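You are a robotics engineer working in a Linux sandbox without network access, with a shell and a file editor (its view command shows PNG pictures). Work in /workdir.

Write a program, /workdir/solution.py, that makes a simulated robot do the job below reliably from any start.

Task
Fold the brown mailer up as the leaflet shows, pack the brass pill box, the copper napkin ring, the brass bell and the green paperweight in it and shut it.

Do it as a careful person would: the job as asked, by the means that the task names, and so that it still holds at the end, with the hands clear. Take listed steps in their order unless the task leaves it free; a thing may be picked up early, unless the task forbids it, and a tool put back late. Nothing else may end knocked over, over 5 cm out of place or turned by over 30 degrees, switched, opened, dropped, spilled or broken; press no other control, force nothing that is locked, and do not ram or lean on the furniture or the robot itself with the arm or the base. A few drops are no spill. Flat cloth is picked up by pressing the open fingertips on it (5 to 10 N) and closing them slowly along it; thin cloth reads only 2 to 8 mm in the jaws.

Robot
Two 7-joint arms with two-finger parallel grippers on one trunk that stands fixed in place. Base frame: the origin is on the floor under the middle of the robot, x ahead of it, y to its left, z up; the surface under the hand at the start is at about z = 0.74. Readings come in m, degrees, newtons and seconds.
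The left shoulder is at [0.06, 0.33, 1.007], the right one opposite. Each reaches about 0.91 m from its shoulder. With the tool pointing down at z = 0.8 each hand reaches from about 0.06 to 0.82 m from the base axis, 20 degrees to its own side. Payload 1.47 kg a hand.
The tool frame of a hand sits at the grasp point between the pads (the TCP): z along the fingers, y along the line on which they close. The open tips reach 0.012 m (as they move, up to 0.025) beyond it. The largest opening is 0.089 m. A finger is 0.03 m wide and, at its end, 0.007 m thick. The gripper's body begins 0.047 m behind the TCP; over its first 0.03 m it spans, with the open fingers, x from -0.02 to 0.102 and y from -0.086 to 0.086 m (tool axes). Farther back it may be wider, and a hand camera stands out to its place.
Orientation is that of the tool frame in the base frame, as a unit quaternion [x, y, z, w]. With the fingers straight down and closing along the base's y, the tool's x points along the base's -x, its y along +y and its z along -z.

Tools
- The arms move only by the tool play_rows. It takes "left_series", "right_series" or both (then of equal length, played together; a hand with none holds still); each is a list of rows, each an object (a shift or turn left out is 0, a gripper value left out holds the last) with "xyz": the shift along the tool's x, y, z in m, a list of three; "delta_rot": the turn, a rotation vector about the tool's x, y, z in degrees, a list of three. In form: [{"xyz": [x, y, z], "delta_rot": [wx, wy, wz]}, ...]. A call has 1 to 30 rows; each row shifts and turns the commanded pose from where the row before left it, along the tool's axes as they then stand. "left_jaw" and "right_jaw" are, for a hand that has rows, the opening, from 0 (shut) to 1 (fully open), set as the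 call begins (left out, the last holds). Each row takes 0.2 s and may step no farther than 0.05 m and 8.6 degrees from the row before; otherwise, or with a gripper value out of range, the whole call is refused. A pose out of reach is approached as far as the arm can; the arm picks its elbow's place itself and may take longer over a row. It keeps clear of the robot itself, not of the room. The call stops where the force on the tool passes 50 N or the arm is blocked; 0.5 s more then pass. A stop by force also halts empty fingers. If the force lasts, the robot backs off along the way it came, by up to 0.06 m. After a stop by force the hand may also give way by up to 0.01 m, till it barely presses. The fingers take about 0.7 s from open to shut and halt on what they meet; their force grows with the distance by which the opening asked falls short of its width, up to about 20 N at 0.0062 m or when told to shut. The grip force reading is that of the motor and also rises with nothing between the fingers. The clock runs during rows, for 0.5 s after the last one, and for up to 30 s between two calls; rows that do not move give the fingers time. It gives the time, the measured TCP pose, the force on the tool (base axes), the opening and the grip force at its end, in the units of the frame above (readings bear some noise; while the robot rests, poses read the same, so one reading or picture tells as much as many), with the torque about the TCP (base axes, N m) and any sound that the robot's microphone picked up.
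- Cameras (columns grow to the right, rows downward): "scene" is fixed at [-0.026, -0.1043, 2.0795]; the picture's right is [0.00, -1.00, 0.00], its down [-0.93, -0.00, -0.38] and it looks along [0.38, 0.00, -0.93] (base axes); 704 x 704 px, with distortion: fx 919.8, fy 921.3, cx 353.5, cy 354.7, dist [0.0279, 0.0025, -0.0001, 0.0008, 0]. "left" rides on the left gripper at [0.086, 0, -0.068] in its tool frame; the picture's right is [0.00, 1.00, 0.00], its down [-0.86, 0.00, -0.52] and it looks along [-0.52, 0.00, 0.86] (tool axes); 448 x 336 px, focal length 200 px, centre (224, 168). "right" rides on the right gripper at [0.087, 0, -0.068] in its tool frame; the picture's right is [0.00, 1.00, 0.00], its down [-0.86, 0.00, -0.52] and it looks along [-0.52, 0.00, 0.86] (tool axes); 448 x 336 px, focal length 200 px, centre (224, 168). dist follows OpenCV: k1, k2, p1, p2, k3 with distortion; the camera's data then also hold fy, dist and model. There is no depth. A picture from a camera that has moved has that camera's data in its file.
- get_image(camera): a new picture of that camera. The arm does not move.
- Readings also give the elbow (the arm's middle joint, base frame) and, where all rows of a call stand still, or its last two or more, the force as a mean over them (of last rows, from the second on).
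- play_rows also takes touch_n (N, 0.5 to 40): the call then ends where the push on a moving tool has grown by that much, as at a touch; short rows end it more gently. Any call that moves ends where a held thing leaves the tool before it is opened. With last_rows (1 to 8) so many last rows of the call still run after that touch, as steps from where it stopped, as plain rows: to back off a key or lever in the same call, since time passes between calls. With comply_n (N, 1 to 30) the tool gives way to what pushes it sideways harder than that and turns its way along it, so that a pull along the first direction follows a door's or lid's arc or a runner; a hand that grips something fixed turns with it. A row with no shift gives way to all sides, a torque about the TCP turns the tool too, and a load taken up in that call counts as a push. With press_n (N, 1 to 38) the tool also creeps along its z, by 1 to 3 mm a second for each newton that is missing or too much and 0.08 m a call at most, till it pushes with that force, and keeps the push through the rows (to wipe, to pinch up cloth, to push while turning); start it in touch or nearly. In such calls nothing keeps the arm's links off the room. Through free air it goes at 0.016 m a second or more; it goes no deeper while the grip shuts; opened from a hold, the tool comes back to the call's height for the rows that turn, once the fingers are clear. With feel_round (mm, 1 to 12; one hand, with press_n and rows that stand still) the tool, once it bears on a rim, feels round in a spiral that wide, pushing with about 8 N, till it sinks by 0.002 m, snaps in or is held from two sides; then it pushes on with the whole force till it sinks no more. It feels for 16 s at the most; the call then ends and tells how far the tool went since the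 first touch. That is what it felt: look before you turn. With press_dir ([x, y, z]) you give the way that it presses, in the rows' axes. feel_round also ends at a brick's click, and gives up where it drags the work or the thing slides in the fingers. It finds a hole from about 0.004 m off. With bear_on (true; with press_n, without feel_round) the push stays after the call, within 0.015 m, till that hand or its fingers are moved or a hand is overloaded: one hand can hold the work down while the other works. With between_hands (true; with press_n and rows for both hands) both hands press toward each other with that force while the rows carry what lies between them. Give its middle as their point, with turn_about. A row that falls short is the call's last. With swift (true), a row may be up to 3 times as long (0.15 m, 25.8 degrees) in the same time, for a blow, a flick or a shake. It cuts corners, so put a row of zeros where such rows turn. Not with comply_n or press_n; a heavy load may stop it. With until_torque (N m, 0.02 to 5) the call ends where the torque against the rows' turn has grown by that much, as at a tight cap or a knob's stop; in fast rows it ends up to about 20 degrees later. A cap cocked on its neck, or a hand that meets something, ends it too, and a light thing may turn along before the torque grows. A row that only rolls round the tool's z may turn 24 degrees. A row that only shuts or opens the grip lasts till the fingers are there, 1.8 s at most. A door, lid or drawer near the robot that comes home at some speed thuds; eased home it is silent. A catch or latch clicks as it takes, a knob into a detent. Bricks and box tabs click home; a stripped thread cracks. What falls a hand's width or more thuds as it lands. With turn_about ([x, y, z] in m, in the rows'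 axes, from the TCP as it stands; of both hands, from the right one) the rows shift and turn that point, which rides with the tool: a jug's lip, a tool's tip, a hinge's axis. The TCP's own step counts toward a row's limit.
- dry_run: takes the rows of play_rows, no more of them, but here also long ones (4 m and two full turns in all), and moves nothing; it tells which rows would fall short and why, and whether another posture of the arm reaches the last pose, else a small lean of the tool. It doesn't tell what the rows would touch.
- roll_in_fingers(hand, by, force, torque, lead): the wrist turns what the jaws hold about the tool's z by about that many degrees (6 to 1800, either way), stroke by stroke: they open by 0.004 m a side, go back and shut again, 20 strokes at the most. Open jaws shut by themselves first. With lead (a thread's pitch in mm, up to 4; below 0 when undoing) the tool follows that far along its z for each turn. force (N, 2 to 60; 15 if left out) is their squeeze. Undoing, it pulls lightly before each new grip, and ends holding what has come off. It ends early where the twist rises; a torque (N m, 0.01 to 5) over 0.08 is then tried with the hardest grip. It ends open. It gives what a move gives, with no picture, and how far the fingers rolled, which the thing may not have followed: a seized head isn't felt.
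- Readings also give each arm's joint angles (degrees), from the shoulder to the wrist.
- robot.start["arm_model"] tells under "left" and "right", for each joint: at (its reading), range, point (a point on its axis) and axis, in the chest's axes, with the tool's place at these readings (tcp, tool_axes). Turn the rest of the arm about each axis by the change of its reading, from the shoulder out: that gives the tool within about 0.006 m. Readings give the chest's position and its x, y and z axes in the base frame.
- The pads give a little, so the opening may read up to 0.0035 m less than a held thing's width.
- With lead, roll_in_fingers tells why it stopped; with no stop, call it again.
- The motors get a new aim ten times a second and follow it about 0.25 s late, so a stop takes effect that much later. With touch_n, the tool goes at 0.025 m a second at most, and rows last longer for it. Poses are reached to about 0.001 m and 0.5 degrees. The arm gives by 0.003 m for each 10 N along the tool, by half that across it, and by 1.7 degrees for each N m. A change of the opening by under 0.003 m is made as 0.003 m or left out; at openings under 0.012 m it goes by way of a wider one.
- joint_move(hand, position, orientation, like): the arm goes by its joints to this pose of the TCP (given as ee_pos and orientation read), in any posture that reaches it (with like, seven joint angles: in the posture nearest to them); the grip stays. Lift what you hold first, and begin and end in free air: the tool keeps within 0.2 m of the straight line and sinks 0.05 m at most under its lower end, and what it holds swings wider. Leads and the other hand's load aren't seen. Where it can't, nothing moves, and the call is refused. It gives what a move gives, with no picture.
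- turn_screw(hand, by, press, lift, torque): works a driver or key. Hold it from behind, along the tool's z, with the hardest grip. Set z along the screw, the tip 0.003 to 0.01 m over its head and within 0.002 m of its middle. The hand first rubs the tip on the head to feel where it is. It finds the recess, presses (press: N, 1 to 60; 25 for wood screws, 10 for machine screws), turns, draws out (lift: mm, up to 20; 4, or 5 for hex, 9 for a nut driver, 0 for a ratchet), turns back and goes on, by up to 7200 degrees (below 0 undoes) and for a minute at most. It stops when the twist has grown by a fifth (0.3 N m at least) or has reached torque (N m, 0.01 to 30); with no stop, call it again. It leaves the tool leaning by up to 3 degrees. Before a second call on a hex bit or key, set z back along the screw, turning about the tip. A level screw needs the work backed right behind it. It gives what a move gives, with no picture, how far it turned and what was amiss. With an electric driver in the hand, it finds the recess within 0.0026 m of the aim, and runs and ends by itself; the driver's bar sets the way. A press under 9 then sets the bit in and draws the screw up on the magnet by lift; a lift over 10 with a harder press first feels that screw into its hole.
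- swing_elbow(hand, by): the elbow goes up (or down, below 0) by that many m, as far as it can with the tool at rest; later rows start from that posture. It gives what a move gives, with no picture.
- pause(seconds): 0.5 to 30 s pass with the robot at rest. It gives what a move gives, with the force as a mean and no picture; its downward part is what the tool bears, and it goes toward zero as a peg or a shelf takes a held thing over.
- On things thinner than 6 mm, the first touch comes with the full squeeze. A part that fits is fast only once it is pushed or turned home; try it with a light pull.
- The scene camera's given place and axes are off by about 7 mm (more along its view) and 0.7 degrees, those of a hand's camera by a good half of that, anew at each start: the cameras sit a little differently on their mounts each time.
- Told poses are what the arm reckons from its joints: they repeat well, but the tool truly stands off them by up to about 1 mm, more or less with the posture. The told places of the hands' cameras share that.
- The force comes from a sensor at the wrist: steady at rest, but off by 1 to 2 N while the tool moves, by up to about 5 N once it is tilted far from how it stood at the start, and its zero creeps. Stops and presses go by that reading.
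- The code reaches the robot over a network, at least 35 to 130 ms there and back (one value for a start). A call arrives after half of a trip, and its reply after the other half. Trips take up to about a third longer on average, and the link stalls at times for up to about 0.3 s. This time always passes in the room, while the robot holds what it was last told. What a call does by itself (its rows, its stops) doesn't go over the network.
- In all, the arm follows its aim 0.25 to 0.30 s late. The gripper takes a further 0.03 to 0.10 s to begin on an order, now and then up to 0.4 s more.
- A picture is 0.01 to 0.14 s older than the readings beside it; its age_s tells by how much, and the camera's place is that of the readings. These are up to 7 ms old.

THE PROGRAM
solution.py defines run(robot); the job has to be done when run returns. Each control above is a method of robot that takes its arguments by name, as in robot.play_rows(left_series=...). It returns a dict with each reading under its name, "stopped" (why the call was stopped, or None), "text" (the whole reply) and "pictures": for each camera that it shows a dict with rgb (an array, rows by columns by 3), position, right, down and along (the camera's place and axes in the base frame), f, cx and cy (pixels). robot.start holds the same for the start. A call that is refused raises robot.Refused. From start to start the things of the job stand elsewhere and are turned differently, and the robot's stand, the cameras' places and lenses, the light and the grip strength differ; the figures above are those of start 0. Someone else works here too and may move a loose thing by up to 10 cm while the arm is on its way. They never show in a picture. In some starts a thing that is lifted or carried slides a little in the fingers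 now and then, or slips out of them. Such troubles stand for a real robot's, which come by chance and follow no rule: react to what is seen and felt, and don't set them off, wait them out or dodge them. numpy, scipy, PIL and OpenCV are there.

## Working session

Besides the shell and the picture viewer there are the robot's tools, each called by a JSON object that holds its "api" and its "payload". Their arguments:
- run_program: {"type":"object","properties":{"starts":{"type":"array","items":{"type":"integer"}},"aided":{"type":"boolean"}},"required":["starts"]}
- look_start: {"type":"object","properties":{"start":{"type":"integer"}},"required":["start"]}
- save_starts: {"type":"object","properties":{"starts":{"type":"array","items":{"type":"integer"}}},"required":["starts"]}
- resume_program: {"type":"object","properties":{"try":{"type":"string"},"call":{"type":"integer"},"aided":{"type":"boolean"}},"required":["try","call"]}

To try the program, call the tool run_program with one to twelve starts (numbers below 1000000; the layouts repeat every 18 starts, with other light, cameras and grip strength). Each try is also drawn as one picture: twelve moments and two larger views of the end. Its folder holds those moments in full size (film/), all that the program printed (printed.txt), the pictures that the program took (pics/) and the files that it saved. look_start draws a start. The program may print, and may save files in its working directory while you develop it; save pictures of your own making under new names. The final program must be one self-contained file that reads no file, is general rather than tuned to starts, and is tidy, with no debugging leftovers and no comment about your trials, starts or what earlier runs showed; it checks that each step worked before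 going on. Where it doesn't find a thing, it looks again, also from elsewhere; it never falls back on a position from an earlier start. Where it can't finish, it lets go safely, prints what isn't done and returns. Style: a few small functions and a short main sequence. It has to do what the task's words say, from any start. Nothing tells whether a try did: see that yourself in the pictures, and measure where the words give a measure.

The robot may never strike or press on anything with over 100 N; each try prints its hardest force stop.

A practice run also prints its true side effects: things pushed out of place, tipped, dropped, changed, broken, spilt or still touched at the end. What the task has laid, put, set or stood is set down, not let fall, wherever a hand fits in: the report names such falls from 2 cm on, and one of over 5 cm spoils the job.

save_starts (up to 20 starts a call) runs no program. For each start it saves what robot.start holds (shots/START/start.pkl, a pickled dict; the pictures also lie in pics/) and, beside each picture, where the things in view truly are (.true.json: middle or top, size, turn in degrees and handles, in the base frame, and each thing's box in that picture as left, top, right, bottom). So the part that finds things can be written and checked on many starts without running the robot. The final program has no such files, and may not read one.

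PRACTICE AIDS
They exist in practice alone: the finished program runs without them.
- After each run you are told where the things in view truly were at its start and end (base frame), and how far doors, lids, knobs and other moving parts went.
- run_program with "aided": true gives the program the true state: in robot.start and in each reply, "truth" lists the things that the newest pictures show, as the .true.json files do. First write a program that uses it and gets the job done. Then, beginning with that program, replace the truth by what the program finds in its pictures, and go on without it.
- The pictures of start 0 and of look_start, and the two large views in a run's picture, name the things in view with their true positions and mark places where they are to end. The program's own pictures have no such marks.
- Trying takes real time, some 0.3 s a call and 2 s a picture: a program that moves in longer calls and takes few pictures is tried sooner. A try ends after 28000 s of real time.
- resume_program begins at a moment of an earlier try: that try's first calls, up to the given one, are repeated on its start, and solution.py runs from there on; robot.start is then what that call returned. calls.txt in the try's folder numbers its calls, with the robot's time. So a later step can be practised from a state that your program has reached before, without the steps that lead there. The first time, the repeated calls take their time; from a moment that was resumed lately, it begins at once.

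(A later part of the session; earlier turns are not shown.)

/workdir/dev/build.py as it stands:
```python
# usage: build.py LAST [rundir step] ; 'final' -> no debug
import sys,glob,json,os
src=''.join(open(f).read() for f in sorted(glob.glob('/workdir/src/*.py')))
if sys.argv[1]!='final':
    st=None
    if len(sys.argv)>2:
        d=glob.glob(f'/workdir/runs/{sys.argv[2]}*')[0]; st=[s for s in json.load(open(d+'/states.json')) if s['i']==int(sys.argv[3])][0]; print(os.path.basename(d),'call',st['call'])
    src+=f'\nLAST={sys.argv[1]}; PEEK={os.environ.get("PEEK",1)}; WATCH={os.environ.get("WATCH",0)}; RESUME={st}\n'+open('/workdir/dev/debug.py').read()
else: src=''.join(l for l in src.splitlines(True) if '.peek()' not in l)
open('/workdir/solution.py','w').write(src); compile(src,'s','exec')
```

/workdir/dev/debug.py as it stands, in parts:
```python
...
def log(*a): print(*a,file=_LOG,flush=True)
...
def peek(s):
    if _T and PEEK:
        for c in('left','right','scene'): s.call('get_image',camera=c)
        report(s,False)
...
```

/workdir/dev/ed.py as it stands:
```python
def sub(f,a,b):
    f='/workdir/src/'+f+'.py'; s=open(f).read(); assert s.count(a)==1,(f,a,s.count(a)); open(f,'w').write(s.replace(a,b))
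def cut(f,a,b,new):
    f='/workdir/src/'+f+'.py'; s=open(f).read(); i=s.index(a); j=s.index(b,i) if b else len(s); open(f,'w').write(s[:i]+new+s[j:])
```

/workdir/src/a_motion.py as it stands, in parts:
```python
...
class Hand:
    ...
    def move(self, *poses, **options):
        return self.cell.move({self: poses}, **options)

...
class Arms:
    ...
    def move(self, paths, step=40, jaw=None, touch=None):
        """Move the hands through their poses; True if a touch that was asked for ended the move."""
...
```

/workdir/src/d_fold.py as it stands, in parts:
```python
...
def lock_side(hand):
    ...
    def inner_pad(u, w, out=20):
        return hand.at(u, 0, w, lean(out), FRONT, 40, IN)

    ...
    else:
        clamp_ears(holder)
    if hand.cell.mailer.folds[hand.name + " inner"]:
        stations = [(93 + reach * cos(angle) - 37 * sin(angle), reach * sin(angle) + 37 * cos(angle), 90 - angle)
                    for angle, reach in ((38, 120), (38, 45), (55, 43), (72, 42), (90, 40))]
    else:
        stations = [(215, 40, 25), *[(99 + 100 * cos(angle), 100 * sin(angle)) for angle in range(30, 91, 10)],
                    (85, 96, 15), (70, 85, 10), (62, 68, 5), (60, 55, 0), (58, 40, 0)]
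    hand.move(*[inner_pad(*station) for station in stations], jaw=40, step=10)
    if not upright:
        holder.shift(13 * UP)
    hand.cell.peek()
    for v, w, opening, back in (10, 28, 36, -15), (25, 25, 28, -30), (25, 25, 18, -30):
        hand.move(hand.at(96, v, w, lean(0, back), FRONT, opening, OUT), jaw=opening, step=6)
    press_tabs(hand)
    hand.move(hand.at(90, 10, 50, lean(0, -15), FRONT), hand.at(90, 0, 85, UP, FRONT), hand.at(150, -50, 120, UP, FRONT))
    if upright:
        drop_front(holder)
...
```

{"api": "run_program", "payload": {"starts": [2,3,6,7,8,10], "aided": true}}

```text
start 2: the program ran to its end; ended at 988 s after 712 calls; force stops 0; side effects: none; picture: runs/085_start2/film.png
truly, at the start (base frame, m): brown mailer middle [0.549, 0.028, 0.741], turned -124.0 degrees; brass pill box middle [0.446, 0.253, 0.751], turned -11.0 degrees; brown mailer inside top [0.552, 0.025, 0.743], turned -124.0 degrees; copper napkin ring middle [0.533, 0.357, 0.753], turned -166.0 degrees; brass bell middle [0.539, -0.308, 0.756], turned -121.0 degrees; green paperweight middle [0.603, -0.199, 0.749], turned 170.0 degrees; brown mailer right inner wall middle [0.446, -0.128, 0.741], turned to 0.0 degrees (shut 90.0, open 0.0); brown mailer left front ear middle [0.541, 0.172, 0.741], turned to -0.0 degrees (shut 90.0, open 0.0); brown mailer right wall top middle [0.463, -0.101, 0.741], turned to 0.0 degrees (shut 90.0, open 0.0); brown mailer left inner wall middle [0.652, 0.183, 0.741], turned to 0.0 degrees (shut 90.0, open 0.0); brown mailer right outer wall middle [0.481, -0.075, 0.741], turned to -0.0 degrees (shut 90.0, open 0.0); brown mailer left wall top middle [0.635, 0.157, 0.741], turned to 0.0 degrees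 (shut 90.0, open 0.0); brown mailer right back ear middle [0.557, -0.117, 0.741], turned to 0.0 degrees (shut 90.0, open 0.0); brown mailer left outer wall middle [0.617, 0.13, 0.741], turned to -0.0 degrees (shut 90.0, open 0.0); brown mailer right front ear middle [0.413, -0.021, 0.741], turned to -0.0 degrees (shut 90.0, open 0.0); brown mailer right lid wing middle [0.638, -0.156, 0.741], turned to 0.0 degrees (shut 90.0, open 0.0)
truly, at the end (base frame, m): brown mailer middle [0.514, 0.16, 0.741], turned -98.0 degrees; brass pill box middle [0.384, 0.465, 0.751], turned 23.0 degrees; brown mailer inside top [0.518, 0.159, 0.743], turned -98.0 degrees; copper napkin ring middle [0.545, 0.493, 0.753], turned -160.0 degrees; brass bell middle [0.527, -0.352, 0.756], turned -126.0 degrees; green paperweight middle [0.628, -0.351, 0.749], turned 155.0 degrees; brown mailer left front ear middle [0.479, 0.26, 0.778], turned to 80.1 degrees (shut 90.0, open 0.0); brown mailer front wall middle [0.443, 0.169, 0.767], turned to 63.7 degrees (shut 90.0, open 0.0); brown mailer left back ear middle [0.588, 0.246, 0.779], turned to 78.4 degrees (shut 90.0, open 0.0); brown mailer left lid wing middle [0.66, 0.243, 0.831], turned to 21.7 degrees (shut 90.0, open 0.0); brown mailer right front ear middle [0.453, 0.071, 0.778], turned to 76.9 degrees (shut 90.0, open 0.0); brown mailer lid middle [0.651, 0.141, 0.825], turned to 7.9 degrees (shut 90.0, open 0.0); brown mailer left outer wall middle [0.53, 0.281, 0.742], turned to 0.0 degrees (shut 90.0, open 0.0); brown mailer tuck flap middle [0.704, 0.134, 0.888], turned to 1.2 degrees (shut 90.0, open 0.0); brown mailer left wall top middle [0.535, 0.313, 0.742], turned to -0.0 degrees (shut 90.0, open 0.0); brown mailer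 back wall middle [0.594, 0.149, 0.761], turned to 42.3 degrees (shut 90.0, open 0.0)
truly, parts that move: brown mailer right inner wall turns from 90 (shut) to 0 (open) degrees: 0 at the start, -0.6 to 3.7 on the way, 0.2 at the end; brown mailer left front ear turns from 90 (shut) to 0 (open) degrees: -0 at the start, -0 to 158.7 on the way, 80.1 at the end; brown mailer right wall top turns from 90 (shut) to 0 (open) degrees: 0 at the start, -0.8 to 4.2 on the way, -0 at the end; brown mailer left inner wall turns from 90 (shut) to 0 (open) degrees: 0 at the start, 0 to 0 on the way, 0 at the end; brown mailer right outer wall turns from 90 (shut) to 0 (open) degrees: -0 at the start, -3.3 to 87.7 on the way, 37.9 at the end; brown mailer left wall top turns from 90 (shut) to 0 (open) degrees: 0 at the start, 0 to 0.1 on the way, -0 at the end; brown mailer right back ear turns from 90 (shut) to 0 (open) degrees: 0 at the start, 0 to 151.4 on the way, 76.3 at the end; brown mailer left outer wall turns from 90 (shut) to 0 (open) degrees: -0 at the start, -0 to 0.8 on the way, 0 at the end
fold_ears: a pose is out of reach
lock_side: the tabs do not click
lock_side: the tabs do not click
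lock_side: the tabs do not click
lock_side: the tabs do not click
TROUBLE in 8 lock the right wall : the tabs do not click

start 3: the program ran to its end; ended at 774 s after 505 calls; force stops 0; side effects: none; picture: runs/085_start3/film.png
truly, at the start (base frame, m): brown mailer middle [0.548, -0.088, 0.741], turned -80.0 degrees; brass pill box middle [0.646, 0.232, 0.751], turned 98.0 degrees; brown mailer inside top [0.552, -0.087, 0.743], turned -80.0 degrees; copper napkin ring middle [0.692, 0.135, 0.753], turned -45.0 degrees; brass bell middle [0.495, -0.316, 0.756], turned 8.0 degrees; green paperweight middle [0.713, -0.273, 0.749], turned 150.0 degrees; brown mailer left inner wall middle [0.517, 0.097, 0.741], turned to 0.0 degrees (shut 90.0, open 0.0); brown mailer left wall top middle [0.522, 0.065, 0.741], turned to 0.0 degrees (shut 90.0, open 0.0); brown mailer left front ear middle [0.443, 0.013, 0.741], turned to -0.0 degrees (shut 90.0, open 0.0); brown mailer left outer wall middle [0.528, 0.033, 0.741], turned to -0.0 degrees (shut 90.0, open 0.0); brown mailer right front ear middle [0.482, -0.216, 0.741], turned to -0.0 degrees (shut 90.0, open 0.0); brown mailer left back ear middle [0.614, 0.041, 0.741], turned to 0.0 degrees (shut 90.0, open 0.0); brown mailer right wall top middle [0.574, -0.24, 0.741], turned to 0.0 degrees (shut 90.0, open 0.0); brown mailer right inner wall middle [0.579, -0.272, 0.741], turned to 0.0 degrees (shut 90.0, open 0.0); brown mailer right outer wall middle [0.568, -0.208, 0.741], turned to -0.0 degrees (shut 90.0, open 0.0); brown mailer front wall middle [0.461, -0.102, 0.741], turned to 0.0 degrees (shut 90.0, open 0.0)
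truly, at the end (base frame, m): brown mailer left wall top middle [0.513, 0.093, 0.799], turned to 92.6 degrees (shut 90.0, open 0.0); brown mailer right wall top middle [0.512, -0.088, 0.8], turned to 89.8 degrees (shut 90.0, open 0.0); brown mailer left lid wing middle [0.512, 0.084, 0.779], turned to 90.3 degrees (shut 90.0, open 0.0); brown mailer left outer wall middle [0.513, 0.096, 0.771], turned to 89.5 degrees (shut 90.0, open 0.0); brown mailer right lid wing middle [0.511, -0.08, 0.779], turned to 88.8 degrees (shut 90.0, open 0.0); brown mailer right outer wall middle [0.512, -0.091, 0.771], turned to 89.5 degrees (shut 90.0, open 0.0); brown mailer left inner wall middle [0.513, 0.089, 0.771], turned to 86.7 degrees (shut 90.0, open 0.0); brown mailer right inner wall middle [0.512, -0.084, 0.771], turned to 89.5 degrees (shut 90.0, open 0.0); brown mailer lid middle [0.513, 0.002, 0.8], turned to 87.8 degrees (shut 90.0, open 0.0); brown mailer tuck flap middle [0.456, 0.003, 0.776], turned to 91.7 degrees (shut 90.0, open 0.0); brown mailer front wall middle [0.453, 0.003, 0.77], turned to 89.1 degrees (shut 90.0, open 0.0); brown mailer back wall middle [0.571, 0.002, 0.771], turned to 91.3 degrees (shut 90.0, open 0.0)
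truly, parts that move: brown mailer left inner wall turns from 90 (shut) to 0 (open) degrees: 0 at the start, 0 to 109.4 on the way, 86.7 at the end; brown mailer left wall top turns from 90 (shut) to 0 (open) degrees: 0 at the start, 0 to 99.3 on the way, 92.6 at the end; brown mailer left front ear turns from 90 (shut) to 0 (open) degrees: -0 at the start, -0.1 to 158.6 on the way, 89.5 at the end; brown mailer left outer wall turns from 90 (shut) to 0 (open) degrees: -0 at the start, -0 to 90.4 on the way, 89.5 at the end; brown mailer right front ear turns from 90 (shut) to 0 (open) degrees: -0 at the start, -0 to 158.2 on the way, 89.5 at the end; brown mailer left back ear turns from 90 (shut) to 0 (open) degrees: 0 at the start, 0 to 155 on the way, 89.5 at the end; brown mailer right wall top turns from 90 (shut) to 0 (open) degrees: 0 at the start, -0.2 to 91.2 on the way, 89.8 at the end; brown mailer right inner wall turns from 90 (shut) to 0 (open) degrees: 0 at the start, 0 to 111.1 on the way, 89.5 at the end
ok up to 19 t 773.4

start 6: the program ran to its end; ended at 747 s after 498 calls; force stops 0; side effects: none; picture: runs/085_start6/film.png
truly, at the start (base frame, m): brown mailer middle [0.47, -0.044, 0.741], turned -79.0 degrees; brass pill box middle [0.466, 0.224, 0.751], turned -125.0 degrees; brown mailer inside top [0.474, -0.043, 0.743], turned -79.0 degrees; copper napkin ring middle [0.555, 0.22, 0.753], turned -91.0 degrees; brass bell middle [0.437, -0.351, 0.756], turned 24.0 degrees; green paperweight middle [0.639, -0.302, 0.749], turned 136.0 degrees; brown mailer left inner wall middle [0.433, 0.139, 0.741], turned to 0.0 degrees (shut 90.0, open 0.0); brown mailer left wall top middle [0.44, 0.108, 0.741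], turned to 0.0 degrees (shut 90.0, open 0.0); brown mailer right inner wall middle [0.507, -0.227, 0.741], turned to 0.0 degrees (shut 90.0, open 0.0); brown mailer left outer wall middle [0.446, 0.076, 0.741], turned to -0.0 degrees (shut 90.0, open 0.0); brown mailer right wall top middle [0.501, -0.196, 0.741], turned to 0.0 degrees (shut 90.0, open 0.0); brown mailer left back ear middle [0.532, 0.087, 0.741], turned to 0.0 degrees (shut 90.0, open 0.0); brown mailer left front ear middle [0.362, 0.053, 0.741], turned to -0.0 degrees (shut 90.0, open 0.0); brown mailer right outer wall middle [0.494, -0.164, 0.741], turned to -0.0 degrees (shut 90.0, open 0.0); brown mailer right back ear middle [0.578, -0.141, 0.741], turned to 0.0 degrees (shut 90.0, open 0.0); brown mailer right front ear middle [0.408, -0.175, 0.741], turned to -0.0 degrees (shut 90.0, open 0.0)
truly, at the end (base frame, m): brown mailer left wall top middle [0.517, 0.093, 0.799], turned to 93.1 degrees (shut 90.0, open 0.0); brown mailer right wall top middle [0.514, -0.088, 0.8], turned to 89.9 degrees (shut 90.0, open 0.0); brown mailer left lid wing middle [0.516, 0.085, 0.778], turned to 88.9 degrees (shut 90.0, open 0.0); brown mailer left outer wall middle [0.517, 0.096, 0.771], turned to 89.5 degrees (shut 90.0, open 0.0); brown mailer right lid wing middle [0.513, -0.08, 0.778], turned to 88.9 degrees (shut 90.0, open 0.0); brown mailer right outer wall middle [0.514, -0.091, 0.771], turned to 89.5 degrees (shut 90.0, open 0.0); brown mailer left inner wall middle [0.517, 0.089, 0.771], turned to 86.2 degrees (shut 90.0, open 0.0); brown mailer right inner wall middle [0.514, -0.084, 0.771], turned to 89.4 degrees (shut 90.0, open 0.0); brown mailer lid middle [0.516, 0.002, 0.799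], turned to 89.0 degrees (shut 90.0, open 0.0); brown mailer tuck flap middle [0.459, 0.003, 0.773], turned to 90.6 degrees (shut 90.0, open 0.0); brown mailer front wall middle [0.456, 0.003, 0.77], turned to 89.1 degrees (shut 90.0, open 0.0); brown mailer back wall middle [0.574, 0.001, 0.771], turned to 91.2 degrees (shut 90.0, open 0.0); leaflet middle [0.866, -0.22, 0.873], turned -93.0 degrees
truly, parts that move: brown mailer left inner wall turns from 90 (shut) to 0 (open) degrees: 0 at the start, 0 to 110.2 on the way, 86.2 at the end; brown mailer left wall top turns from 90 (shut) to 0 (open) degrees: 0 at the start, 0 to 99.4 on the way, 93.1 at the end; brown mailer right inner wall turns from 90 (shut) to 0 (open) degrees: 0 at the start, 0 to 109.9 on the way, 89.4 at the end; brown mailer left outer wall turns from 90 (shut) to 0 (open) degrees: -0 at the start, -0.6 to 90.4 on the way, 89.5 at the end; brown mailer right wall top turns from 90 (shut) to 0 (open) degrees: 0 at the start, -0.1 to 91 on the way, 89.9 at the end; brown mailer left back ear turns from 90 (shut) to 0 (open) degrees: 0 at the start, 0 to 153.7 on the way, 89.6 at the end; brown mailer left front ear turns from 90 (shut) to 0 (open) degrees: -0 at the start, -0.1 to 159.6 on the way, 89.5 at the end; brown mailer right outer wall turns from 90 (shut) to 0 (open) degrees: -0 at the start, -2.9 to 90.4 on the way, 89.5 at the end
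ok up to 19 t 747.3

start 7: the program ran to its end; ended at 322 s after 226 calls; force stops 0; side effects: none; picture: runs/085_start7/film.png
truly, at the start (base frame, m): brown mailer middle [0.412, 0.024, 0.741], turned -91.0 degrees; brass pill box middle [0.402, 0.344, 0.751], turned -30.0 degrees; brown mailer inside top [0.416, 0.024, 0.743], turned -91.0 degrees; copper napkin ring middle [0.633, 0.324, 0.753], turned 86.0 degrees; brass bell middle [0.414, -0.265, 0.756], turned -72.0 degrees; green paperweight middle [0.666, -0.212, 0.749], turned 12.0 degrees; brown mailer right inner wall middle [0.408, -0.162, 0.741], turned to 0.0 degrees (shut 90.0, open 0.0); brown mailer right wall top middle [0.409, -0.131, 0.741], turned to 0.0 degrees (shut 90.0, open 0.0); brown mailer right outer wall middle [0.41, -0.098, 0.741], turned to -0.0 degrees (shut 90.0, open 0.0); brown mailer right back ear middle [0.496, -0.093, 0.741], turned to 0.0 degrees (shut 90.0, open 0.0); brown mailer right front ear middle [0.323, -0.09, 0.741], turned to -0.0 degrees (shut 90.0, open 0.0); brown mailer right lid wing middle [0.586, -0.082, 0.741], turned to 0.0 degrees (shut 90.0, open 0.0); brown mailer back wall middle [0.5, 0.023, 0.741], turned to -0.0 degrees (shut 90.0, open 0.0); brown mailer front wall middle [0.324, 0.026, 0.741], turned to 0.0 degrees (shut 90.0, open 0.0); brown mailer left inner wall middle [0.415, 0.211, 0.741], turned to 0.0 degrees (shut 90.0, open 0.0); brown mailer lid middle [0.586, 0.021, 0.741], turned to -0.0 degrees (shut 90.0, open 0.0)
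truly, at the end (base frame, m): brown mailer middle [0.511, 0.0, 0.741], turned -88.0 degrees; brass pill box middle [0.402, 0.344, 0.751], turned -30.0 degrees; brown mailer inside top [0.515, 0.0, 0.743], turned -88.0 degrees; copper napkin ring middle [0.633, 0.324, 0.753], turned 86.0 degrees; brass bell middle [0.416, -0.353, 0.756], turned -86.0 degrees; green paperweight middle [0.667, -0.352, 0.749], turned -1.0 degrees; brown mailer right wall top middle [0.513, -0.09, 0.799], turned to 91.5 degrees (shut 90.0, open 0.0); brown mailer right lid wing middle [0.576, -0.101, 0.858], turned to -0.6 degrees (shut 90.0, open 0.0); brown mailer right outer wall middle [0.514, -0.093, 0.771], turned to 89.5 degrees (shut 90.0, open 0.0); brown mailer right inner wall middle [0.513, -0.086, 0.771], turned to 87.8 degrees (shut 90.0, open 0.0); brown mailer right back ear middle [0.548, -0.089, 0.771], turned to 89.5 degrees (shut 90.0, open 0.0); brown mailer left lid wing middle [0.563, 0.104, 0.858], turned to 20.0 degrees (shut 90.0, open 0.0); brown mailer front wall middle [0.452, -0.001, 0.77], turned to 89.6 degrees (shut 90.0, open 0.0); brown mailer lid middle [0.573, 0.002, 0.857], turned to 3.1 degrees (shut 90.0, open 0.0); brown mailer tuck flap middle [0.572, 0.002, 0.94], turned to 1.0 degrees (shut 90.0, open 0.0); brown mailer back wall middle [0.571, 0.002, 0.771], turned to 87.0 degrees (shut 90.0, open 0.0)
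truly, parts that move: brown mailer right inner wall turns from 90 (shut) to 0 (open) degrees: 0 at the start, 0 to 110.7 on the way, 87.8 at the end; brown mailer right wall top turns from 90 (shut) to 0 (open) degrees: 0 at the start, -0.2 to 92.7 on the way, 91.5 at the end; brown mailer right outer wall turns from 90 (shut) to 0 (open) degrees: -0 at the start, -1.2 to 90.4 on the way, 89.5 at the end; brown mailer right back ear turns from 90 (shut) to 0 (open) degrees: 0 at the start, 0 to 150.4 on the way, 89.5 at the end; brown mailer right front ear turns from 90 (shut) to 0 (open) degrees: -0 at the start, -0 to 162.1 on the way, 89.5 at the end; brown mailer right lid wing turns from 90 (shut) to 0 (open) degrees: 0 at the start, -4.1 to 0.1 on the way, -0.6 at the end; brown mailer back wall turns from 90 (shut) to 0 (open) degrees: -0 at the start, -0 to 87.9 on the way, 87 at the end; brown mailer front wall turns from 90 (shut) to 0 (open) degrees: 0 at the start, 0 to 92.3 on the way, 89.6 at the end
TROUBLE in 8 lock the right wall : it found no way there; nothing moved

start 8: the program ran to its end; ended at 592 s after 417 calls; force stops 0; side effects: none; picture: runs/085_start8/film.png
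truly, at the start (base frame, m): brown mailer middle [0.369, 0.006, 0.741], turned -97.0 degrees; brass pill box middle [0.313, 0.256, 0.751], turned -72.0 degrees; brown mailer inside top [0.373, 0.006, 0.743], turned -97.0 degrees; copper napkin ring middle [0.544, 0.254, 0.753], turned 61.0 degrees; brass bell middle [0.313, -0.269, 0.756], turned -142.0 degrees; green paperweight middle [0.522, -0.256, 0.749], turned 108.0 degrees; brown mailer left back ear middle [0.47, 0.11, 0.741], turned to 0.0 degrees (shut 90.0, open 0.0); brown mailer left inner wall middle [0.393, 0.191, 0.741], turned to 0.0 degrees (shut 90.0, open 0.0); brown mailer left wall top middle [0.389, 0.16, 0.741], turned to 0.0 degrees (shut 90.0, open 0.0); brown mailer left outer wall middle [0.385, 0.128, 0.741], turned to -0.0 degrees (shut 90.0, open 0.0); brown mailer left lid wing middle [0.557, 0.086, 0.741], turned to 0.0 degrees (shut 90.0, open 0.0); brown mailer left front ear middle [0.298, 0.132, 0.741], turned to -0.0 degrees (shut 90.0, open 0.0); brown mailer back wall middle [0.457, -0.005, 0.741], turned to -0.0 degrees (shut 90.0, open 0.0); brown mailer right inner wall middle [0.346, -0.179, 0.741], turned to 0.0 degrees (shut 90.0, open 0.0); brown mailer right back ear middle [0.441, -0.12, 0.741], turned to 0.0 degrees (shut 90.0, open 0.0); brown mailer right wall top middle [0.35, -0.148, 0.741], turned to 0.0 degrees (shut 90.0, open 0.0)
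truly, at the end (base frame, m): brown mailer middle [0.521, 0.144, 0.742], turned -100.0 degrees; brass pill box middle [0.369, 0.351, 0.751], turned -52.0 degrees; brown mailer inside top [0.525, 0.143, 0.743], turned -100.0 degrees; copper napkin ring middle [0.55, 0.378, 0.753], turned 66.0 degrees; brass bell middle [0.371, -0.353, 0.756], turned -159.0 degrees; green paperweight middle [0.524, -0.352, 0.749], turned 95.0 degrees; brown mailer left front ear middle [0.488, 0.245, 0.778], turned to 80.8 degrees (shut 90.0, open 0.0); brown mailer front wall middle [0.45, 0.156, 0.767], turned to 62.0 degrees (shut 90.0, open 0.0); brown mailer right front ear middle [0.455, 0.054, 0.777], turned to 68.8 degrees (shut 90.0, open 0.0); brown mailer left back ear middle [0.599, 0.228, 0.779], turned to 76.1 degrees (shut 90.0, open 0.0); brown mailer right inner wall middle [0.493, -0.023, 0.796], turned to 0.1 degrees (shut 90.0, open 0.0); brown mailer left lid wing middle [0.668, 0.223, 0.832], turned to 20.8 degrees (shut 90.0, open 0.0); brown mailer lid middle [0.656, 0.121, 0.826], turned to 9.9 degrees (shut 90.0, open 0.0); brown mailer left outer wall middle [0.542, 0.265, 0.741], turned to -0.0 degrees (shut 90.0, open 0.0); brown mailer back wall middle [0.601, 0.131, 0.761], turned to 42.4 degrees (shut 90.0, open 0.0); brown mailer right back ear middle [0.567, 0.039, 0.779], turned to 76.6 degrees (shut 90.0, open 0.0)
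truly, parts that move: brown mailer left back ear turns from 90 (shut) to 0 (open) degrees: 0 at the start, 0 to 152.8 on the way, 76.1 at the end; brown mailer left inner wall turns from 90 (shut) to 0 (open) degrees: 0 at the start, 0 to 0 on the way, -0 at the end; brown mailer left wall top turns from 90 (shut) to 0 (open) degrees: 0 at the start, 0 to 0.1 on the way, 0 at the end; brown mailer left outer wall turns from 90 (shut) to 0 (open) degrees: -0 at the start, -0.1 to 1.1 on the way, -0 at the end; brown mailer left lid wing turns from 90 (shut) to 0 (open) degrees: 0 at the start, 0 to 62.4 on the way, 20.8 at the end; brown mailer left front ear turns from 90 (shut) to 0 (open) degrees: -0 at the start, -0 to 159.6 on the way, 80.8 at the end; brown mailer back wall turns from 90 (shut) to 0 (open) degrees: -0 at the start, -0.4 to 50 on the way, 42.4 at the end; brown mailer right inner wall turns from 90 (shut) to 0 (open) degrees: 0 at the start, 0 to 3.9 on the way, 0.1 at the end
lock_side: the tabs do not click
lock_side: 5 wares are in sight instead of 4
lock_side: 5 wares are in sight instead of 4
lock_side: 5 wares are in sight instead of 4
TROUBLE in 8 lock the right wall : 5 wares are in sight instead of 4

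start 10: the program ran to its end; ended at 336 s after 258 calls; force stops 0; side effects: none; picture: runs/085_start10/film.png
truly, at the start (base frame, m): brown mailer middle [0.426, 0.106, 0.741], turned -113.0 degrees; brass pill box middle [0.597, 0.401, 0.751], turned -68.0 degrees; brown mailer inside top [0.429, 0.105, 0.743], turned -113.0 degrees; copper napkin ring middle [0.428, 0.376, 0.753], turned 23.0 degrees; brass bell middle [0.408, -0.28, 0.756], turned 13.0 degrees; green paperweight middle [0.606, -0.184, 0.749], turned -15.0 degrees; brown mailer right back ear middle [0.461, -0.034, 0.741], turned to 0.0 degrees (shut 90.0, open 0.0); brown mailer right lid wing middle [0.548, -0.057, 0.741], turned to 0.0 degrees (shut 90.0, open 0.0); brown mailer right wall top middle [0.366, -0.037, 0.741], turned to 0.0 degrees (shut 90.0, open 0.0); brown mailer right inner wall middle [0.354, -0.066, 0.741], turned to 0.0 degrees (shut 90.0, open 0.0); brown mailer right outer wall middle [0.379, -0.007, 0.741], turned to -0.0 degrees (shut 90.0, open 0.0); brown mailer back wall middle [0.507, 0.072, 0.741], turned to -0.0 degrees (shut 90.0, open 0.0); brown mailer lid middle [0.587, 0.039, 0.741], turned to -0.0 degrees (shut 90.0, open 0.0); brown mailer right front ear middle [0.301, 0.032, 0.741], turned to -0.0 degrees (shut 90.0, open 0.0); brown mailer left front ear middle [0.39, 0.246, 0.741], turned to -0.0 degrees (shut 90.0, open 0.0); brown mailer tuck flap middle [0.663, 0.008, 0.741], turned to -0.0 degrees (shut 90.0, open 0.0)
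truly, at the end (base frame, m): brown mailer middle [0.431, -0.034, 0.742], turned -101.0 degrees; brass pill box middle [0.597, 0.401, 0.751], turned -68.0 degrees; brown mailer inside top [0.435, -0.034, 0.743], turned -101.0 degrees; copper napkin ring middle [0.432, 0.447, 0.753], turned 34.0 degrees; brass bell middle [0.411, -0.352, 0.756], turned 1.0 degrees; green paperweight middle [0.609, -0.352, 0.749], turned -33.0 degrees; brown mailer right wall top middle [0.401, -0.186, 0.742], turned to 0.1 degrees (shut 90.0, open 0.0); brown mailer right inner wall middle [0.395, -0.217, 0.742], turned to 0.0 degrees (shut 90.0, open 0.0); brown mailer right outer wall middle [0.407, -0.154, 0.742], turned to 0.0 degrees (shut 90.0, open 0.0); brown mailer right front ear middle [0.324, -0.13, 0.742], turned to 0.3 degrees (shut 90.0, open 0.0); brown mailer left front ear middle [0.369, 0.097, 0.742], turned to 0.0 degrees (shut 90.0, open 0.0); brown mailer left inner wall middle [0.468, 0.149, 0.742], turned to -0.0 degrees (shut 90.0, open 0.0); brown mailer left wall top middle [0.462, 0.118, 0.742], turned to 0.0 degrees (shut 90.0, open 0.0); brown mailer right back ear middle [0.494, -0.164, 0.742], turned to 0.1 degrees (shut 90.0, open 0.0); brown mailer left outer wall middle [0.455, 0.086, 0.742], turned to 0.0 degrees (shut 90.0, open 0.0); brown mailer front wall middle [0.345, -0.017, 0.742], turned to 0.0 degrees (shut 90.0, open 0.0)
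truly, parts that move: brown mailer right back ear turns from 90 (shut) to 0 (open) degrees: 0 at the start, 0 to 0.1 on the way, 0.1 at the end; brown mailer right lid wing turns from 90 (shut) to 0 (open) degrees: 0 at the start, 0 to 0.1 on the way, 0.1 at the end; brown mailer right wall top turns from 90 (shut) to 0 (open) degrees: 0 at the start, 0 to 0.1 on the way, 0.1 at the end; brown mailer right inner wall turns from 90 (shut) to 0 (open) degrees: 0 at the start, 0 to 0 on the way, 0 at the end; brown mailer right outer wall turns from 90 (shut) to 0 (open) degrees: -0 at the start, -0 to 0.2 on the way, 0 at the end; brown mailer back wall turns from 90 (shut) to 0 (open) degrees: -0 at the start, -0 to -0 on the way, -0 at the end; brown mailer lid turns from 90 (shut) to 0 (open) degrees: -0 at the start, -0 to -0 on the way, -0 at the end; brown mailer right front ear turns from 90 (shut) to 0 (open) degrees: -0 at the start, -0 to 0.3 on the way, 0.3 at the end
raise_walls: the wing is not between the fingers
raise_walls: the wing is not between the fingers
raise_walls: the wing is not between the fingers
raise_walls: the front wall is not between the fingers
TROUBLE in 4 raise the front and back walls : the front wall is not between the fingers
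```

```bash
cd /workdir; cat > dev/T <<'E'
#!/bin/bash
# terse: troubles and last sight
for d in /workdir/runs/$1*; do echo "##### $(basename $d)"; awk '/^==/{s=$2} /TROUBLE|thud|REACH|REFUSED|passed|blocked|left the|MOVED/{if($0!~/MOVED brown mailer/|| s!=10) print s":"$0}' $d/log.txt | sed 's/J\[[^]]*\]//g' | cut -c1-170; echo "drags $(( $(grep -c ' square_up ' $d/log.txt)/3 ))"; grep SEE $d/log.txt | tail -1 | sed 's/ [lr][fb]e=[^ ]*//g' | cut -c1-220; done
E
chmod +x dev/T; dev/T 085
```

```text
##### 085_start10
4:  TROUBLE the wing is not between the fingers
4:  TROUBLE the wing is not between the fingers
4:  TROUBLE the wing is not between the fingers
4:  TROUBLE the front wall is not between the fingers
4:TROUBLE the front wall is not between the fingers
drags 2
  SEE [430.6 -33.3 740. ] -101.1 err [-0.6 -0.5] -0.1 tilt 0 q1431/1655 fw=1/0 llw=23/
##### 085_start2
5:  162 pin  R [68.6 5.7 102.8] F[-0.1 0. -0.4] op0.0/23    REACH
5:  TROUBLE a pose is out of reach
8:  MOVED brown mailer [504.  -8. 741.] -> [515. 124. 741.] tilt 0 t 404.7 411.3
8:  TROUBLE the tabs do not click
8:  MOVED brown mailer [522. 158. 742.] -> [499.   3. 742.] tilt 0 t 574.7 578.7
8:  MOVED brown mailer [503.   4. 741.] -> [510. 136. 741.] tilt 0 t 599.0 605.8
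8:  TROUBLE the tabs do not click
8:  MOVED brown mailer [516. 164. 742.] -> [499.   1. 742.] tilt 0 t 724.9 729.3
8:  MOVED brown mailer [502.   2. 741.] -> [507. 137. 741.] tilt 0 t 749.4 756.2
8:  TROUBLE the tabs do not click
8:  MOVED brown mailer [512. 163. 742.] -> [500.   2. 742.] tilt 0 t 874.0 878.2
8:  MOVED brown mailer [502.   2. 741.] -> [507. 130. 741.] tilt 0 t 897.6 904.4
8:  TROUBLE the tabs do not click
8:TROUBLE the tabs do not click
drags 3
  SEE [514.3 159.3 740. ] -97.9 err [0.7 0.4] 0.1 tilt 0 q3732/4164 fw=64/64 bw=47/42 l=0/8 llw=19/22 row=38/
##### 085_start3
18:  462 unpin  R [100.8 0.5 110.6] F[0.1 0. -0.2] op60.1/0  stopped in row 3 (right hand): the held thing left the tool; the commanded   
19:  499 unpin  R [101.4 1.6 110.5] F[-0.3 -0.1 0.3] op60.1/0  stopped in row 3 (right hand): the held thing left the tool; the commanded   
drags 2
  SEE [513.    2.4 740. ] -90.2 err [-0.4  0. ] -0.2 tilt 0 q910/910 fw=90/89 bw=92/91 l=90/88 tf=90/92 llw=96/90 low=91/90 lwt=92/93 liw=90/87 rlw=93/89 row=90/90 rwt=93/90 riw=90/90
##### 085_start6
8:  234 lock_side  R [81.7 24.9 25.3] F[-1.8 -1.3 1.7] op27.9/1  stopped in row 2 (right hand): the held thing left the tool; the commanded   
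18:  455 unpin  R [99.6 1.5 110.9] F[0.7 0.3 -0.4] op59.5/0  stopped in row 3 (right hand): the held thing left the tool; the commanded   
19:  481 shut_lid  L [0.5 -33.8 77.3] F[-0.1 0.3 0.3] op72.5/0  stopped in row 3 (right hand): the held thing left the tool; the commanded   
drags 1
  SEE [516.    2.1 740. ] -91.0 err [-0.1  0. ] -0.0 tilt 0 q933/933 fw=89/89 bw=92/91 l=90/89 tf=90/91 llw=93/89 low=91/90 lwt=90/93 liw=90/86 rlw=92/89 row=90/90 rwt=92/90 riw=90/89
##### 085_start7
8:223 look_from REFUSED it found no way there; nothing moved
8:TROUBLE it found no way there; nothing moved
drags 1
  SEE [504.3  -5.7 740. ] -90.0 err [ 5.7 -6.7] -2.0 tilt 0 q1266/1333 fw=66/90 bw=51/87 l=0/3 llw=23/20 row=41/90 rwt=0/92 riw=0/88
##### 085_start8
8:  MOVED brown mailer [502. -16. 741.] -> [518. 114. 741.] tilt 0 t 363.2 369.9
8:  TROUBLE the tabs do not click
8:  TROUBLE 5 wares are in sight instead of 4
8:  TROUBLE 5 wares are in sight instead of 4
8:  TROUBLE 5 wares are in sight instead of 4
8:TROUBLE 5 wares are in sight instead of 4
drags 2
  SEE [521.7 144.6 740. ] -99.7 err [-0.7  0.6] 0.3 tilt 0 q1063/1226 fw=62/62 bw=49/42 l=0/10 llw=15/21 row=36/
```

```bash
cd /workdir; dev/L 085_start8 8 | head -22 | sed 's/J\[[^]]*\]//g' | cut -c1-170; grep -h -B1 "^== 8" runs/08[15]*/log.txt | grep SEE | cut -c45-140; echo; dev/L 085_start3 8 | head -12 | sed 's/J\[[^]]*\]//g' | cut -c1-170;  tail -8 runs/085_start7/log.txt | cut -c1-190
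```

```text
== 8 lock the right wall call 224 t 350.7
  225 lock_side jm R [249.1 0.7 112.3] F[0.6 -0.2 -0.1] op88.9/0    
  226 clamp_ears  L [96.7 0.2 80.6] F[-0.5 -0.2 -0.4] op88.9/0    
  227 clamp_ears  L [96.7 0.8 65.2] F[-0.2 -1.1 5.3] op89.3/2    
  228 clamp_ears  L [95.8 1.6 60. ] F[-0.4 0.4 3. ] op76.4/0    
  229 clamp_ears  L [93.6 1. 56.2] F[-0.1 0.5 2.5] op65.4/0    
  230 clamp_ears  L [88.4 2.4 52.4] F[0.1 0.7 2.9] op52.8/0    
  231 clamp_ears  L [83.5 3.7 50.4] F[0.3 0.6 3.8] op42.6/0    
  232 clamp_ears  L [77.7 4.6 47.7] F[0.3 1. 5.1] op32.7/0    
  233 clamp_ears  L [71. 5.3 44.9] F[0. 1.2 7.5] op23.6/0    
  234 clamp_ears  L [70.2 6.3 42.9] F[-0.5 0.2 11.8] op23.6/0    
  MOVED brown mailer [502. -16. 741.] -> [518. 114. 741.] tilt 0 t 363.2 369.9
  235 lock_side  R [82.4 0.2 66. ] F[0.5 0.3 0.5] op39.9/0    
  236 lock_side  R [77.5 -0.1 39.8] F[0. -0.4 0.2] op39.9/0    
  237 lock_side  L [72.3 2.3 48. ] F[-0.4 -0.2 -0.3] op23.6/0    
  PEEK [502.1 -15.7 740. ] -90.5 err [146.9 -17.7] 8.5 tilt 0 fw=64 bw=42 l=10 lfe=81 rfe=80 rbe=77 row=37 rwt=3
  241 lock_side  R [78.2 9.7 27.8] F[-0.1 -0.7 0.5] op36.1/0    
  242 lock_side  R [82.5 25.9 25.1] F[0.4 -0.5 0.4] op28.1/0    
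  243 lock_side  R [87.1 24.8 24.6] F[-0.4 -1.1 -0.1] op17.9/0    
  244 press_tabs  R [89.5 24.9 24.8] F[-0.5 -0.9 0.2] op8.0/0    
  245 press_tabs  R [89.7 24.9 16.2] F[-0.2 -0.8 0.4] op8.0/0    
  246 press_tabs  R [90. 24.8 10.7] F[-0.4 -0.7 -0.1] op8.0/0    
.4] -0.5 tilt 0 q1315/1435 fw=66/ bw=51/ lfe=86/83 lbe=83/81 llw=21/ rfe=85/80 rbe=80/78 row=43/
.1] 0.3 tilt 0 q1406/1504 fw=66/ bw=52/ lfe=82/79 lbe=79/78 llw=20/ rfe=83/80 rbe=80/80 row=41/4
.4] 0.3 tilt 0 q1341/1487 fw=66/ bw=51/ lfe=79/80 lbe=79/ llw=23/22 rfe=87/81 rbe=83/79 row=41/4
.8] 0.1 tilt 0 q1390/1513 fw=66/ bw=51/ lfe=84/80 lbe=84/80 llw=19/ rfe=84/79 rbe=79/77 row=41/3
.1] -0.2 tilt 0 q1300/1495 fw=65/ bw=51/ lfe=86/80 lbe=82/80 llw=20/ rfe=82/80 rbe=72/77 row=41/
.1] 0.5 tilt 0 q1289/1474 fw=66/ bw=51/ lfe=88/83 lbe=80/78 llw=19/ rfe=86/80 rbe=80/78 row=42/4
.1] 0.3 tilt 0 q1330/1467 fw=65/ bw=52/ lfe=85/81 lbe=80/78 llw=18/ rfe=84/81 rbe=78/77 row=41/3
.7] 0.0 tilt 0 q1266/1333 fw=66/ bw=51/ lfe=85/80 lbe=83/78 llw=23/20 rfe=84/82 rbe=81/76 row=41
.1] -0.5 tilt 0 q1313/1551 fw=65/ bw=51/ lfe=81/81 lbe=71/ llw=18/ rfe=85/80 rbe=72/77 row=43/41

== 8 lock the right wall call 224 t 337.2
  225 lock_side jm R [248.2 0.3 111.7] F[-0.9 -0.1 0. ] op88.9/0    
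  226 clamp_ears  L [96.7 -0.1 80.7] F[-0.1 0.8 0.1] op88.9/0    
  227 clamp_ears  L [96.5 1.4 64.2] F[0.8 0.3 4.2] op87.6/1    
  228 clamp_ears  L [95.6 2.1 61.6] F[0.2 0.5 6. ] op75.1/1    
  229 clamp_ears  L [93.4 2.7 57.5] F[1.3 0.2 5. ] op61.9/1    
  230 clamp_ears  L [88.6 2.7 54.3] F[0.2 0.3 5.3] op51.2/1    
  231 clamp_ears  L [83.7 3.9 51.3] F[0.1 0.3 5. ] op42.1/0    
  232 clamp_ears  L [76.8 4.3 48. ] F[1.3 0.2 6.6] op32.5/0    
  233 clamp_ears  L [71.1 5. 44.7] F[0.1 0.2 5.9] op22.9/0    
  234 clamp_ears  L [70.5 6.6 43.2] F[0.3 0.5 12. ] op23.1/0    
  235 lock_side  L [70.4 6.4 43.1] F[0. 0.3 11.7] op22.9/0  | R [81. 0.1 67.6] F[1.1 -1. 2.4] op39.5/0    
  219 lock_side  L [71.7 2.7 49.8] F[-0.3 0.3 1.7] op39.6/0 J[-9 128 4 26 118]   
  220 lock_side  L [149.7 -40.2 120.4] F[-0.3 0.2 -0.1] op39.6/0 J[-12 130 1 49 114]   
  221 look_from  L [149.9 -40.1 131.9] F[-0.2 0.1 -0.2] op88.3/0 J[-12 130 1 49 114] | R [149.8 -49.9 132. ] F[0.1 -0.1 0.3] op88.8/0 J[-95 129 47 65 169]   
  222 look_from jm L [195.8 -59.8 222.1] F[-0.5 -0. -0.4] op88.3/0 J[-13 128 -3 64 112]   
223 look_from REFUSED it found no way there; nothing moved
  SEE [504.3  -5.7 740. ] -90.0 err [ 5.7 -6.7] -2.0 tilt 0 q1266/1333 fw=66/90 bw=51/87 l=0/3 lfe=85/80 lbe=83/78 llw=23/20 rfe=84/90 rbe=81/ row=41/90 rwt=0/92 riw=0/88
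TROUBLE it found no way there; nothing moved
  PEEK [504.3  -5.7 740. ] -90.0 err [ 5.7 -6.7] -2.0 tilt 0 fw=90 bw=87 l=3 lfe=80 lbe=78 llw=20 rfe=90 rbe=90 row=90 rwt=92 riw=88
```

```bash
cd /workdir; dev/L 085_start10 3 | head -24 | cut -c1-170; grep "SEE" runs/085_start10/log.txt | cut -c1-100; grep -B3 -A1 "162 pin" runs/085_start2/log.txt | cut -c1-150; python3 -c "
import json,glob
for f in sorted(glob.glob('runs/085*/states.json')): print(f,json.load(open(f))[2]['bench'])"
```

```text
== 3 bend a wing up call 99 t 134.8
  100 pry_wing jm L [103.6 188.5 108.7] F[-0.1 0.2 0.3] op88.7/0 J[-11 88 12 58 12]   
  101 pin  R [40.2 186.2 21.8] F[-1.1 0.4 -0.9] op0.0/22 J[-6 93 33 43 90]   
  102 pin  R [40. 186.6 7.9] F[-1.3 0.6 -0.2] op0.0/22 J[-5 92 34 42 89] stopped in row 1 (right hand): the force on the tool changed by as much as   
  103 pin  R [39.8 187.2 7.5] F[1.2 -2.6 7.7] op0.0/22 J[-5 92 34 42 89]   
  104 pin  R [39.6 187.1 7.1] F[1.8 -5.3 16.2] op0.0/22 J[-5 93 34 42 89]   
  105 pin  R [39.7 187.2 7. ] F[1.3 -5.1 20.7] op0.0/22 J[-5 93 34 41 89]   
  106 pin  R [39.7 187.2 7. ] F[1.8 -4.5 23.1] op0.0/22 J[-5 93 34 41 89]   
  107 pry_wing  L [96.3 187.7 2. ] F[1.6 -0.3 1.5] op70.4/1 J[-9 90 14 46 11] | R [39.6 187.2 7. ] F[2. -4.7 23. ] op0.0/22 J[-5 93 34 41 89]   
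  108 pry_wing  L [95.8 187.9 1.5] F[7. -1.4 1.6] op71.3/4 J[-9 90 13 46 11] | R [39.6 187.2 7. ] F[1.8 -4.4 22.9] op0.0/22 J[-5 93 34 41 89]   
  109 pry_wing  L [66. 187.4 45.3] F[-0.2 0. 0.1] op70.0/0 J[-9 86 12 52 14] | R [39.7 187.3 7. ] F[1.8 -4.4 23. ] op0.0/22 J[-5 93 34 41 89]   
  110 pry_wing  L [114.8 187.7 72.9] F[-0.1 0.1 0. ] op70.0/0 J[-10 91 12 53 10] | R [39.6 187.3 7. ] F[1.8 -4.3 23. ] op0.0/22 J[-5 93 34 41 89]   
  111 unpin  R [39.9 185.8 96.4] F[-1. -0.2 -1.1] op0.0/22 J[-7 93 30 50 94]   
  SEE [447.2   5.7 740. ] -91.4 err [-0.6 -0.8] 0.6 tilt 0 q1548/1702 llw=24/
== 4 raise the front and back walls call 116 t 161.4
  117 raise_walls jm L [177. 191. 106.7] F[-0.6 -1.1 0.3] op88.7/0 J[-10 79 48 81 154]   
  118 raise_walls  L [107. 188.4 29.2] F[-0.4 -1.1 0.3] op44.5/0 J[-7 80 51 72 154]   
  119 raise_walls  L [103.1 188.4 25.3] F[-0.4 -1.2 0.3] op0.0/22 J[-7 79 51 72 154]   
  120 raise_walls  L [103.2 188.4 25.3] F[-0.4 -1.1 0.3] op0.0/22 J[-7 79 51 72 154]   
  TROUBLE the wing is not between the fingers
  PEEK [447.2   5.7 740. ] -91.4 err [-14.8   3.9] 3.6 tilt 0 llw=24
  124 let_go  L [104.6 188.6 26.2] F[-0.5 -1. 0.2] op0.0/22 J[-7 79 51 72 154]   
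  125 let_go  L [104. 188.5 25.7] F[-0.5 -1. 0.3] op14.0/0 J[-7 79 51 72 154]   
  126 let_go  L [150.3 202.3 77.2] F[-0.8 -1.3 0.1] op14.0/0 J[-9 75 48 80 156]   
  SEE [424.7 107.4 740. ] -112.4 err [-0.8 -1.8] 0.6 tilt 0 q1486/1667 
  SEE [424.5 107.1 740. ] -112.4 err [-0.5 -1.8] 0.6 tilt 0 q1493/1636 
  SEE [445.7  37.2 740. ] -111.1 err [-0.7 -1.6] -0.1 tilt 0 q1407/1612 
  SEE [446.3   5.5 740. ] -91.5 err [-0.5 -0.7] 0.5 tilt 0 q1552/1705 
  SEE [446.5   5.5 740. ] -91.4 err [-0.5 -0.5] 0.6 tilt 0 q1548/1714 
  SEE [447.2   5.7 740. ] -91.4 err [-0.6 -0.8] 0.6 tilt 0 q1548/1702 llw=24/
  SEE [442.5  -8.9 740. ] -94.3 err [-0.1 -0.5] 0.7 tilt 0 q1534/1709 llw=23/
  SEE [437.3 -22.4 740. ] -97.3 err [-0.5 -0.7] 0.7 tilt 0 q1467/1699 fw=3/0 llw=22/23
  SEE [430.9 -33.4 740. ] -101.0 err [-0.5 -0.2] -0.0 tilt 0 q1445/1670 fw=3/0 llw=23/
  SEE [430.6 -33.3 740. ] -101.1 err [-0.6 -0.5] -0.1 tilt 0 q1431/1655 fw=1/0 llw=23/
  159 put  R [341.7 26.1 74.9] F[0.1 0.2 0. ] op29.5/0 J[-18 136 -16 30 -119]   
  160 clear_space  R [341.4 25.6 174.9] F[-0.1 0.1 -0.5] op29.5/0 J[-16 130 -15 48 -121]   
  161 fold_ears jm L [197.8 -104.6 119. ] F[0.3 -0.3 -0.3] op88.8/0 J[-12 151 55 52 142]   
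  162 pin  R [68.6 5.7 102.8] F[-0.1 0. -0.4] op0.0/23 J[-76 121 -87 90 -175]   REACH
  TROUBLE a pose is out of reach
runs/085_start10/states.json [450.0, 0.0, 740.0]
runs/085_start2/states.json [450.0, 0.0, 740.0]
runs/085_start3/states.json [450.0, 0.0, 740.0]
runs/085_start6/states.json [450.0, 0.0, 740.0]
runs/085_start7/states.json [432.0, 0.0, 740.0]
runs/085_start8/states.json [450.0, 0.0, 740.0]
```

```bash
cd /workdir; grep -h -B1 "^== 4" runs/08[15]*/log.txt | grep SEE | cut -c1-100;  cp src/d_fold.py /tmp/d_fold.bak; PYTHONPATH=dev python3 - <<'E'
from ed import *
sub('d_fold','''    hand.move(*[inner_pad(*station) for station in stations], jaw=40, step=10)
''','''    for station in stations:
        hand.move(inner_pad(*station), jaw=40, step=10)
        hand.cell.peek()
    raise SystemExit
''')
E
python3 dev/build.py 8 085_start8 8; cp /tmp/d_fold.bak src/d_fold.py
```

```text
  SEE [439.2  -1.3 740. ] -91.2 err [ 0.3 -0.8] -0.2 tilt 0 q1633/1751 llw=28/
  SEE [526.5  14.6 740. ] -84.4 err [-0.6  0.6] -0.4 tilt 0 q1303/1404 llw=30/
  SEE [463.8  -1.9 740. ] -84.7 err [-0.1 -0.1] 0.3 tilt 0 q1539/1680 llw=26/
  SEE [460.1   1.8 740. ] -91.9 err [-0.7 -0.9] 0.1 tilt 0 q1592/1699 llw=28/
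  SEE [447.2   5.7 740. ] -91.4 err [-0.6 -0.8] 0.6 tilt 0 q1548/1702 llw=24/
  SEE [451.6   0.9 740. ] -91.7 err [ 0.1 -0.4] 0.3 tilt 0 q1573/1692 llw=28/
  SEE [459.2  -3.4 740. ] -87.2 err [0.4 0.2] -0.2 tilt 0 q1590/1853 llw=28/
  SEE [453.9  -6.2 740. ] -90.0 err [ 0.2 -0.1] -0.0 tilt 0 q1646/1764 llw=27/
  SEE [429.5   3.8 740. ] -89.5 err [-0.9 -1.5] -0.5 tilt 0 q1566/1733 llw=28/
  SEE [446.7  -0.3 740. ] -90.7 err [-0.8  0.7] 0.3 tilt 0 q1638/1755 llw=28/
085_start8 call 224
```

{"api": "resume_program", "payload": {"try": "085_start8", "call": 224, "aided": true}}

```text
start 8: the program ran to its end; ended at 386 s after 62 calls; force stops 0; side effects: order box left front ear is still touched; order box right inner is still touched; picture: runs/086_start8/film.png
truly, at the start (base frame, m): brown mailer middle [0.369, 0.006, 0.741], turned -97.0 degrees; brass pill box middle [0.313, 0.256, 0.751], turned -72.0 degrees; brown mailer inside top [0.373, 0.006, 0.743], turned -97.0 degrees; copper napkin ring middle [0.544, 0.254, 0.753], turned 61.0 degrees; brass bell middle [0.313, -0.269, 0.756], turned -142.0 degrees; green paperweight middle [0.522, -0.256, 0.749], turned 108.0 degrees; brown mailer left back ear middle [0.47, 0.11, 0.741], turned to 0.0 degrees (shut 90.0, open 0.0); brown mailer left inner wall middle [0.393, 0.191, 0.741], turned to 0.0 degrees (shut 90.0, open 0.0); brown mailer left wall top middle [0.389, 0.16, 0.741], turned to 0.0 degrees (shut 90.0, open 0.0); brown mailer left outer wall middle [0.385, 0.128, 0.741], turned to -0.0 degrees (shut 90.0, open 0.0); brown mailer left lid wing middle [0.557, 0.086, 0.741], turned to 0.0 degrees (shut 90.0, open 0.0); brown mailer left front ear middle [0.298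, 0.132, 0.741], turned to -0.0 degrees (shut 90.0, open 0.0); brown mailer back wall middle [0.457, -0.005, 0.741], turned to -0.0 degrees (shut 90.0, open 0.0); brown mailer right inner wall middle [0.346, -0.179, 0.741], turned to 0.0 degrees (shut 90.0, open 0.0); brown mailer right back ear middle [0.441, -0.12, 0.741], turned to 0.0 degrees (shut 90.0, open 0.0); brown mailer right wall top middle [0.35, -0.148, 0.741], turned to 0.0 degrees (shut 90.0, open 0.0)
truly, at the end (base frame, m): brown mailer middle [0.505, -0.012, 0.741], turned -91.0 degrees; brass pill box middle [0.369, 0.351, 0.751], turned -52.0 degrees; copper napkin ring middle [0.543, 0.35, 0.753], turned 72.0 degrees; brass bell middle [0.371, -0.353, 0.756], turned -159.0 degrees; green paperweight middle [0.524, -0.352, 0.749], turned 95.0 degrees; brown mailer right wall top middle [0.504, -0.104, 0.801], turned to 66.6 degrees (shut 90.0, open 0.0); brown mailer right inner wall middle [0.504, -0.073, 0.81], turned to 8.2 degrees (shut 90.0, open 0.0); brown mailer right outer wall middle [0.504, -0.106, 0.771], turned to 88.7 degrees (shut 90.0, open 0.0); brown mailer left front ear middle [0.472, 0.068, 0.768], turned to 112.2 degrees (shut 90.0, open 0.0); brown mailer right front ear middle [0.472, -0.102, 0.768], turned to 90.0 degrees (shut 90.0, open 0.0); brown mailer right back ear middle [0.562, -0.094, 0.778], turned to 110.0 degrees (shut 90.0, open 0.0); brown mailer left back ear middle [0.563, 0.084, 0.779], turned to 75.7 degrees (shut 90.0, open 0.0); brown mailer left outer wall middle [0.506, 0.11, 0.742], turned to 0.6 degrees (shut 90.0, open 0.0); brown mailer front wall middle [0.447, -0.012, 0.77], turned to 92.3 degrees (shut 90.0, open 0.0); brown mailer left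 wall top middle [0.507, 0.143, 0.742], turned to 0.0 degrees (shut 90.0, open 0.0); brown mailer back wall middle [0.582, -0.013, 0.764], turned to 50.7 degrees (shut 90.0, open 0.0)
truly, parts that move: brown mailer left back ear turns from 90 (shut) to 0 (open) degrees: 0 at the start, 0 to 152.8 on the way, 75.7 at the end; brown mailer left inner wall turns from 90 (shut) to 0 (open) degrees: 0 at the start, 0 to 0 on the way, 0 at the end; brown mailer left wall top turns from 90 (shut) to 0 (open) degrees: 0 at the start, 0 to 0.1 on the way, 0 at the end; brown mailer left outer wall turns from 90 (shut) to 0 (open) degrees: -0 at the start, -0.1 to 1.1 on the way, 0.6 at the end; brown mailer left lid wing turns from 90 (shut) to 0 (open) degrees: 0 at the start, 0 to 62.4 on the way, 20.9 at the end; brown mailer left front ear turns from 90 (shut) to 0 (open) degrees: -0 at the start, -0 to 159.6 on the way, 112.2 at the end; brown mailer back wall turns from 90 (shut) to 0 (open) degrees: -0 at the start, -0.4 to 50.7 on the way, 50.7 at the end; brown mailer right inner wall turns from 90 (shut) to 0 (open) degrees: 0 at the start, 0 to 13.8 on the way, 8.2 at the end
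```

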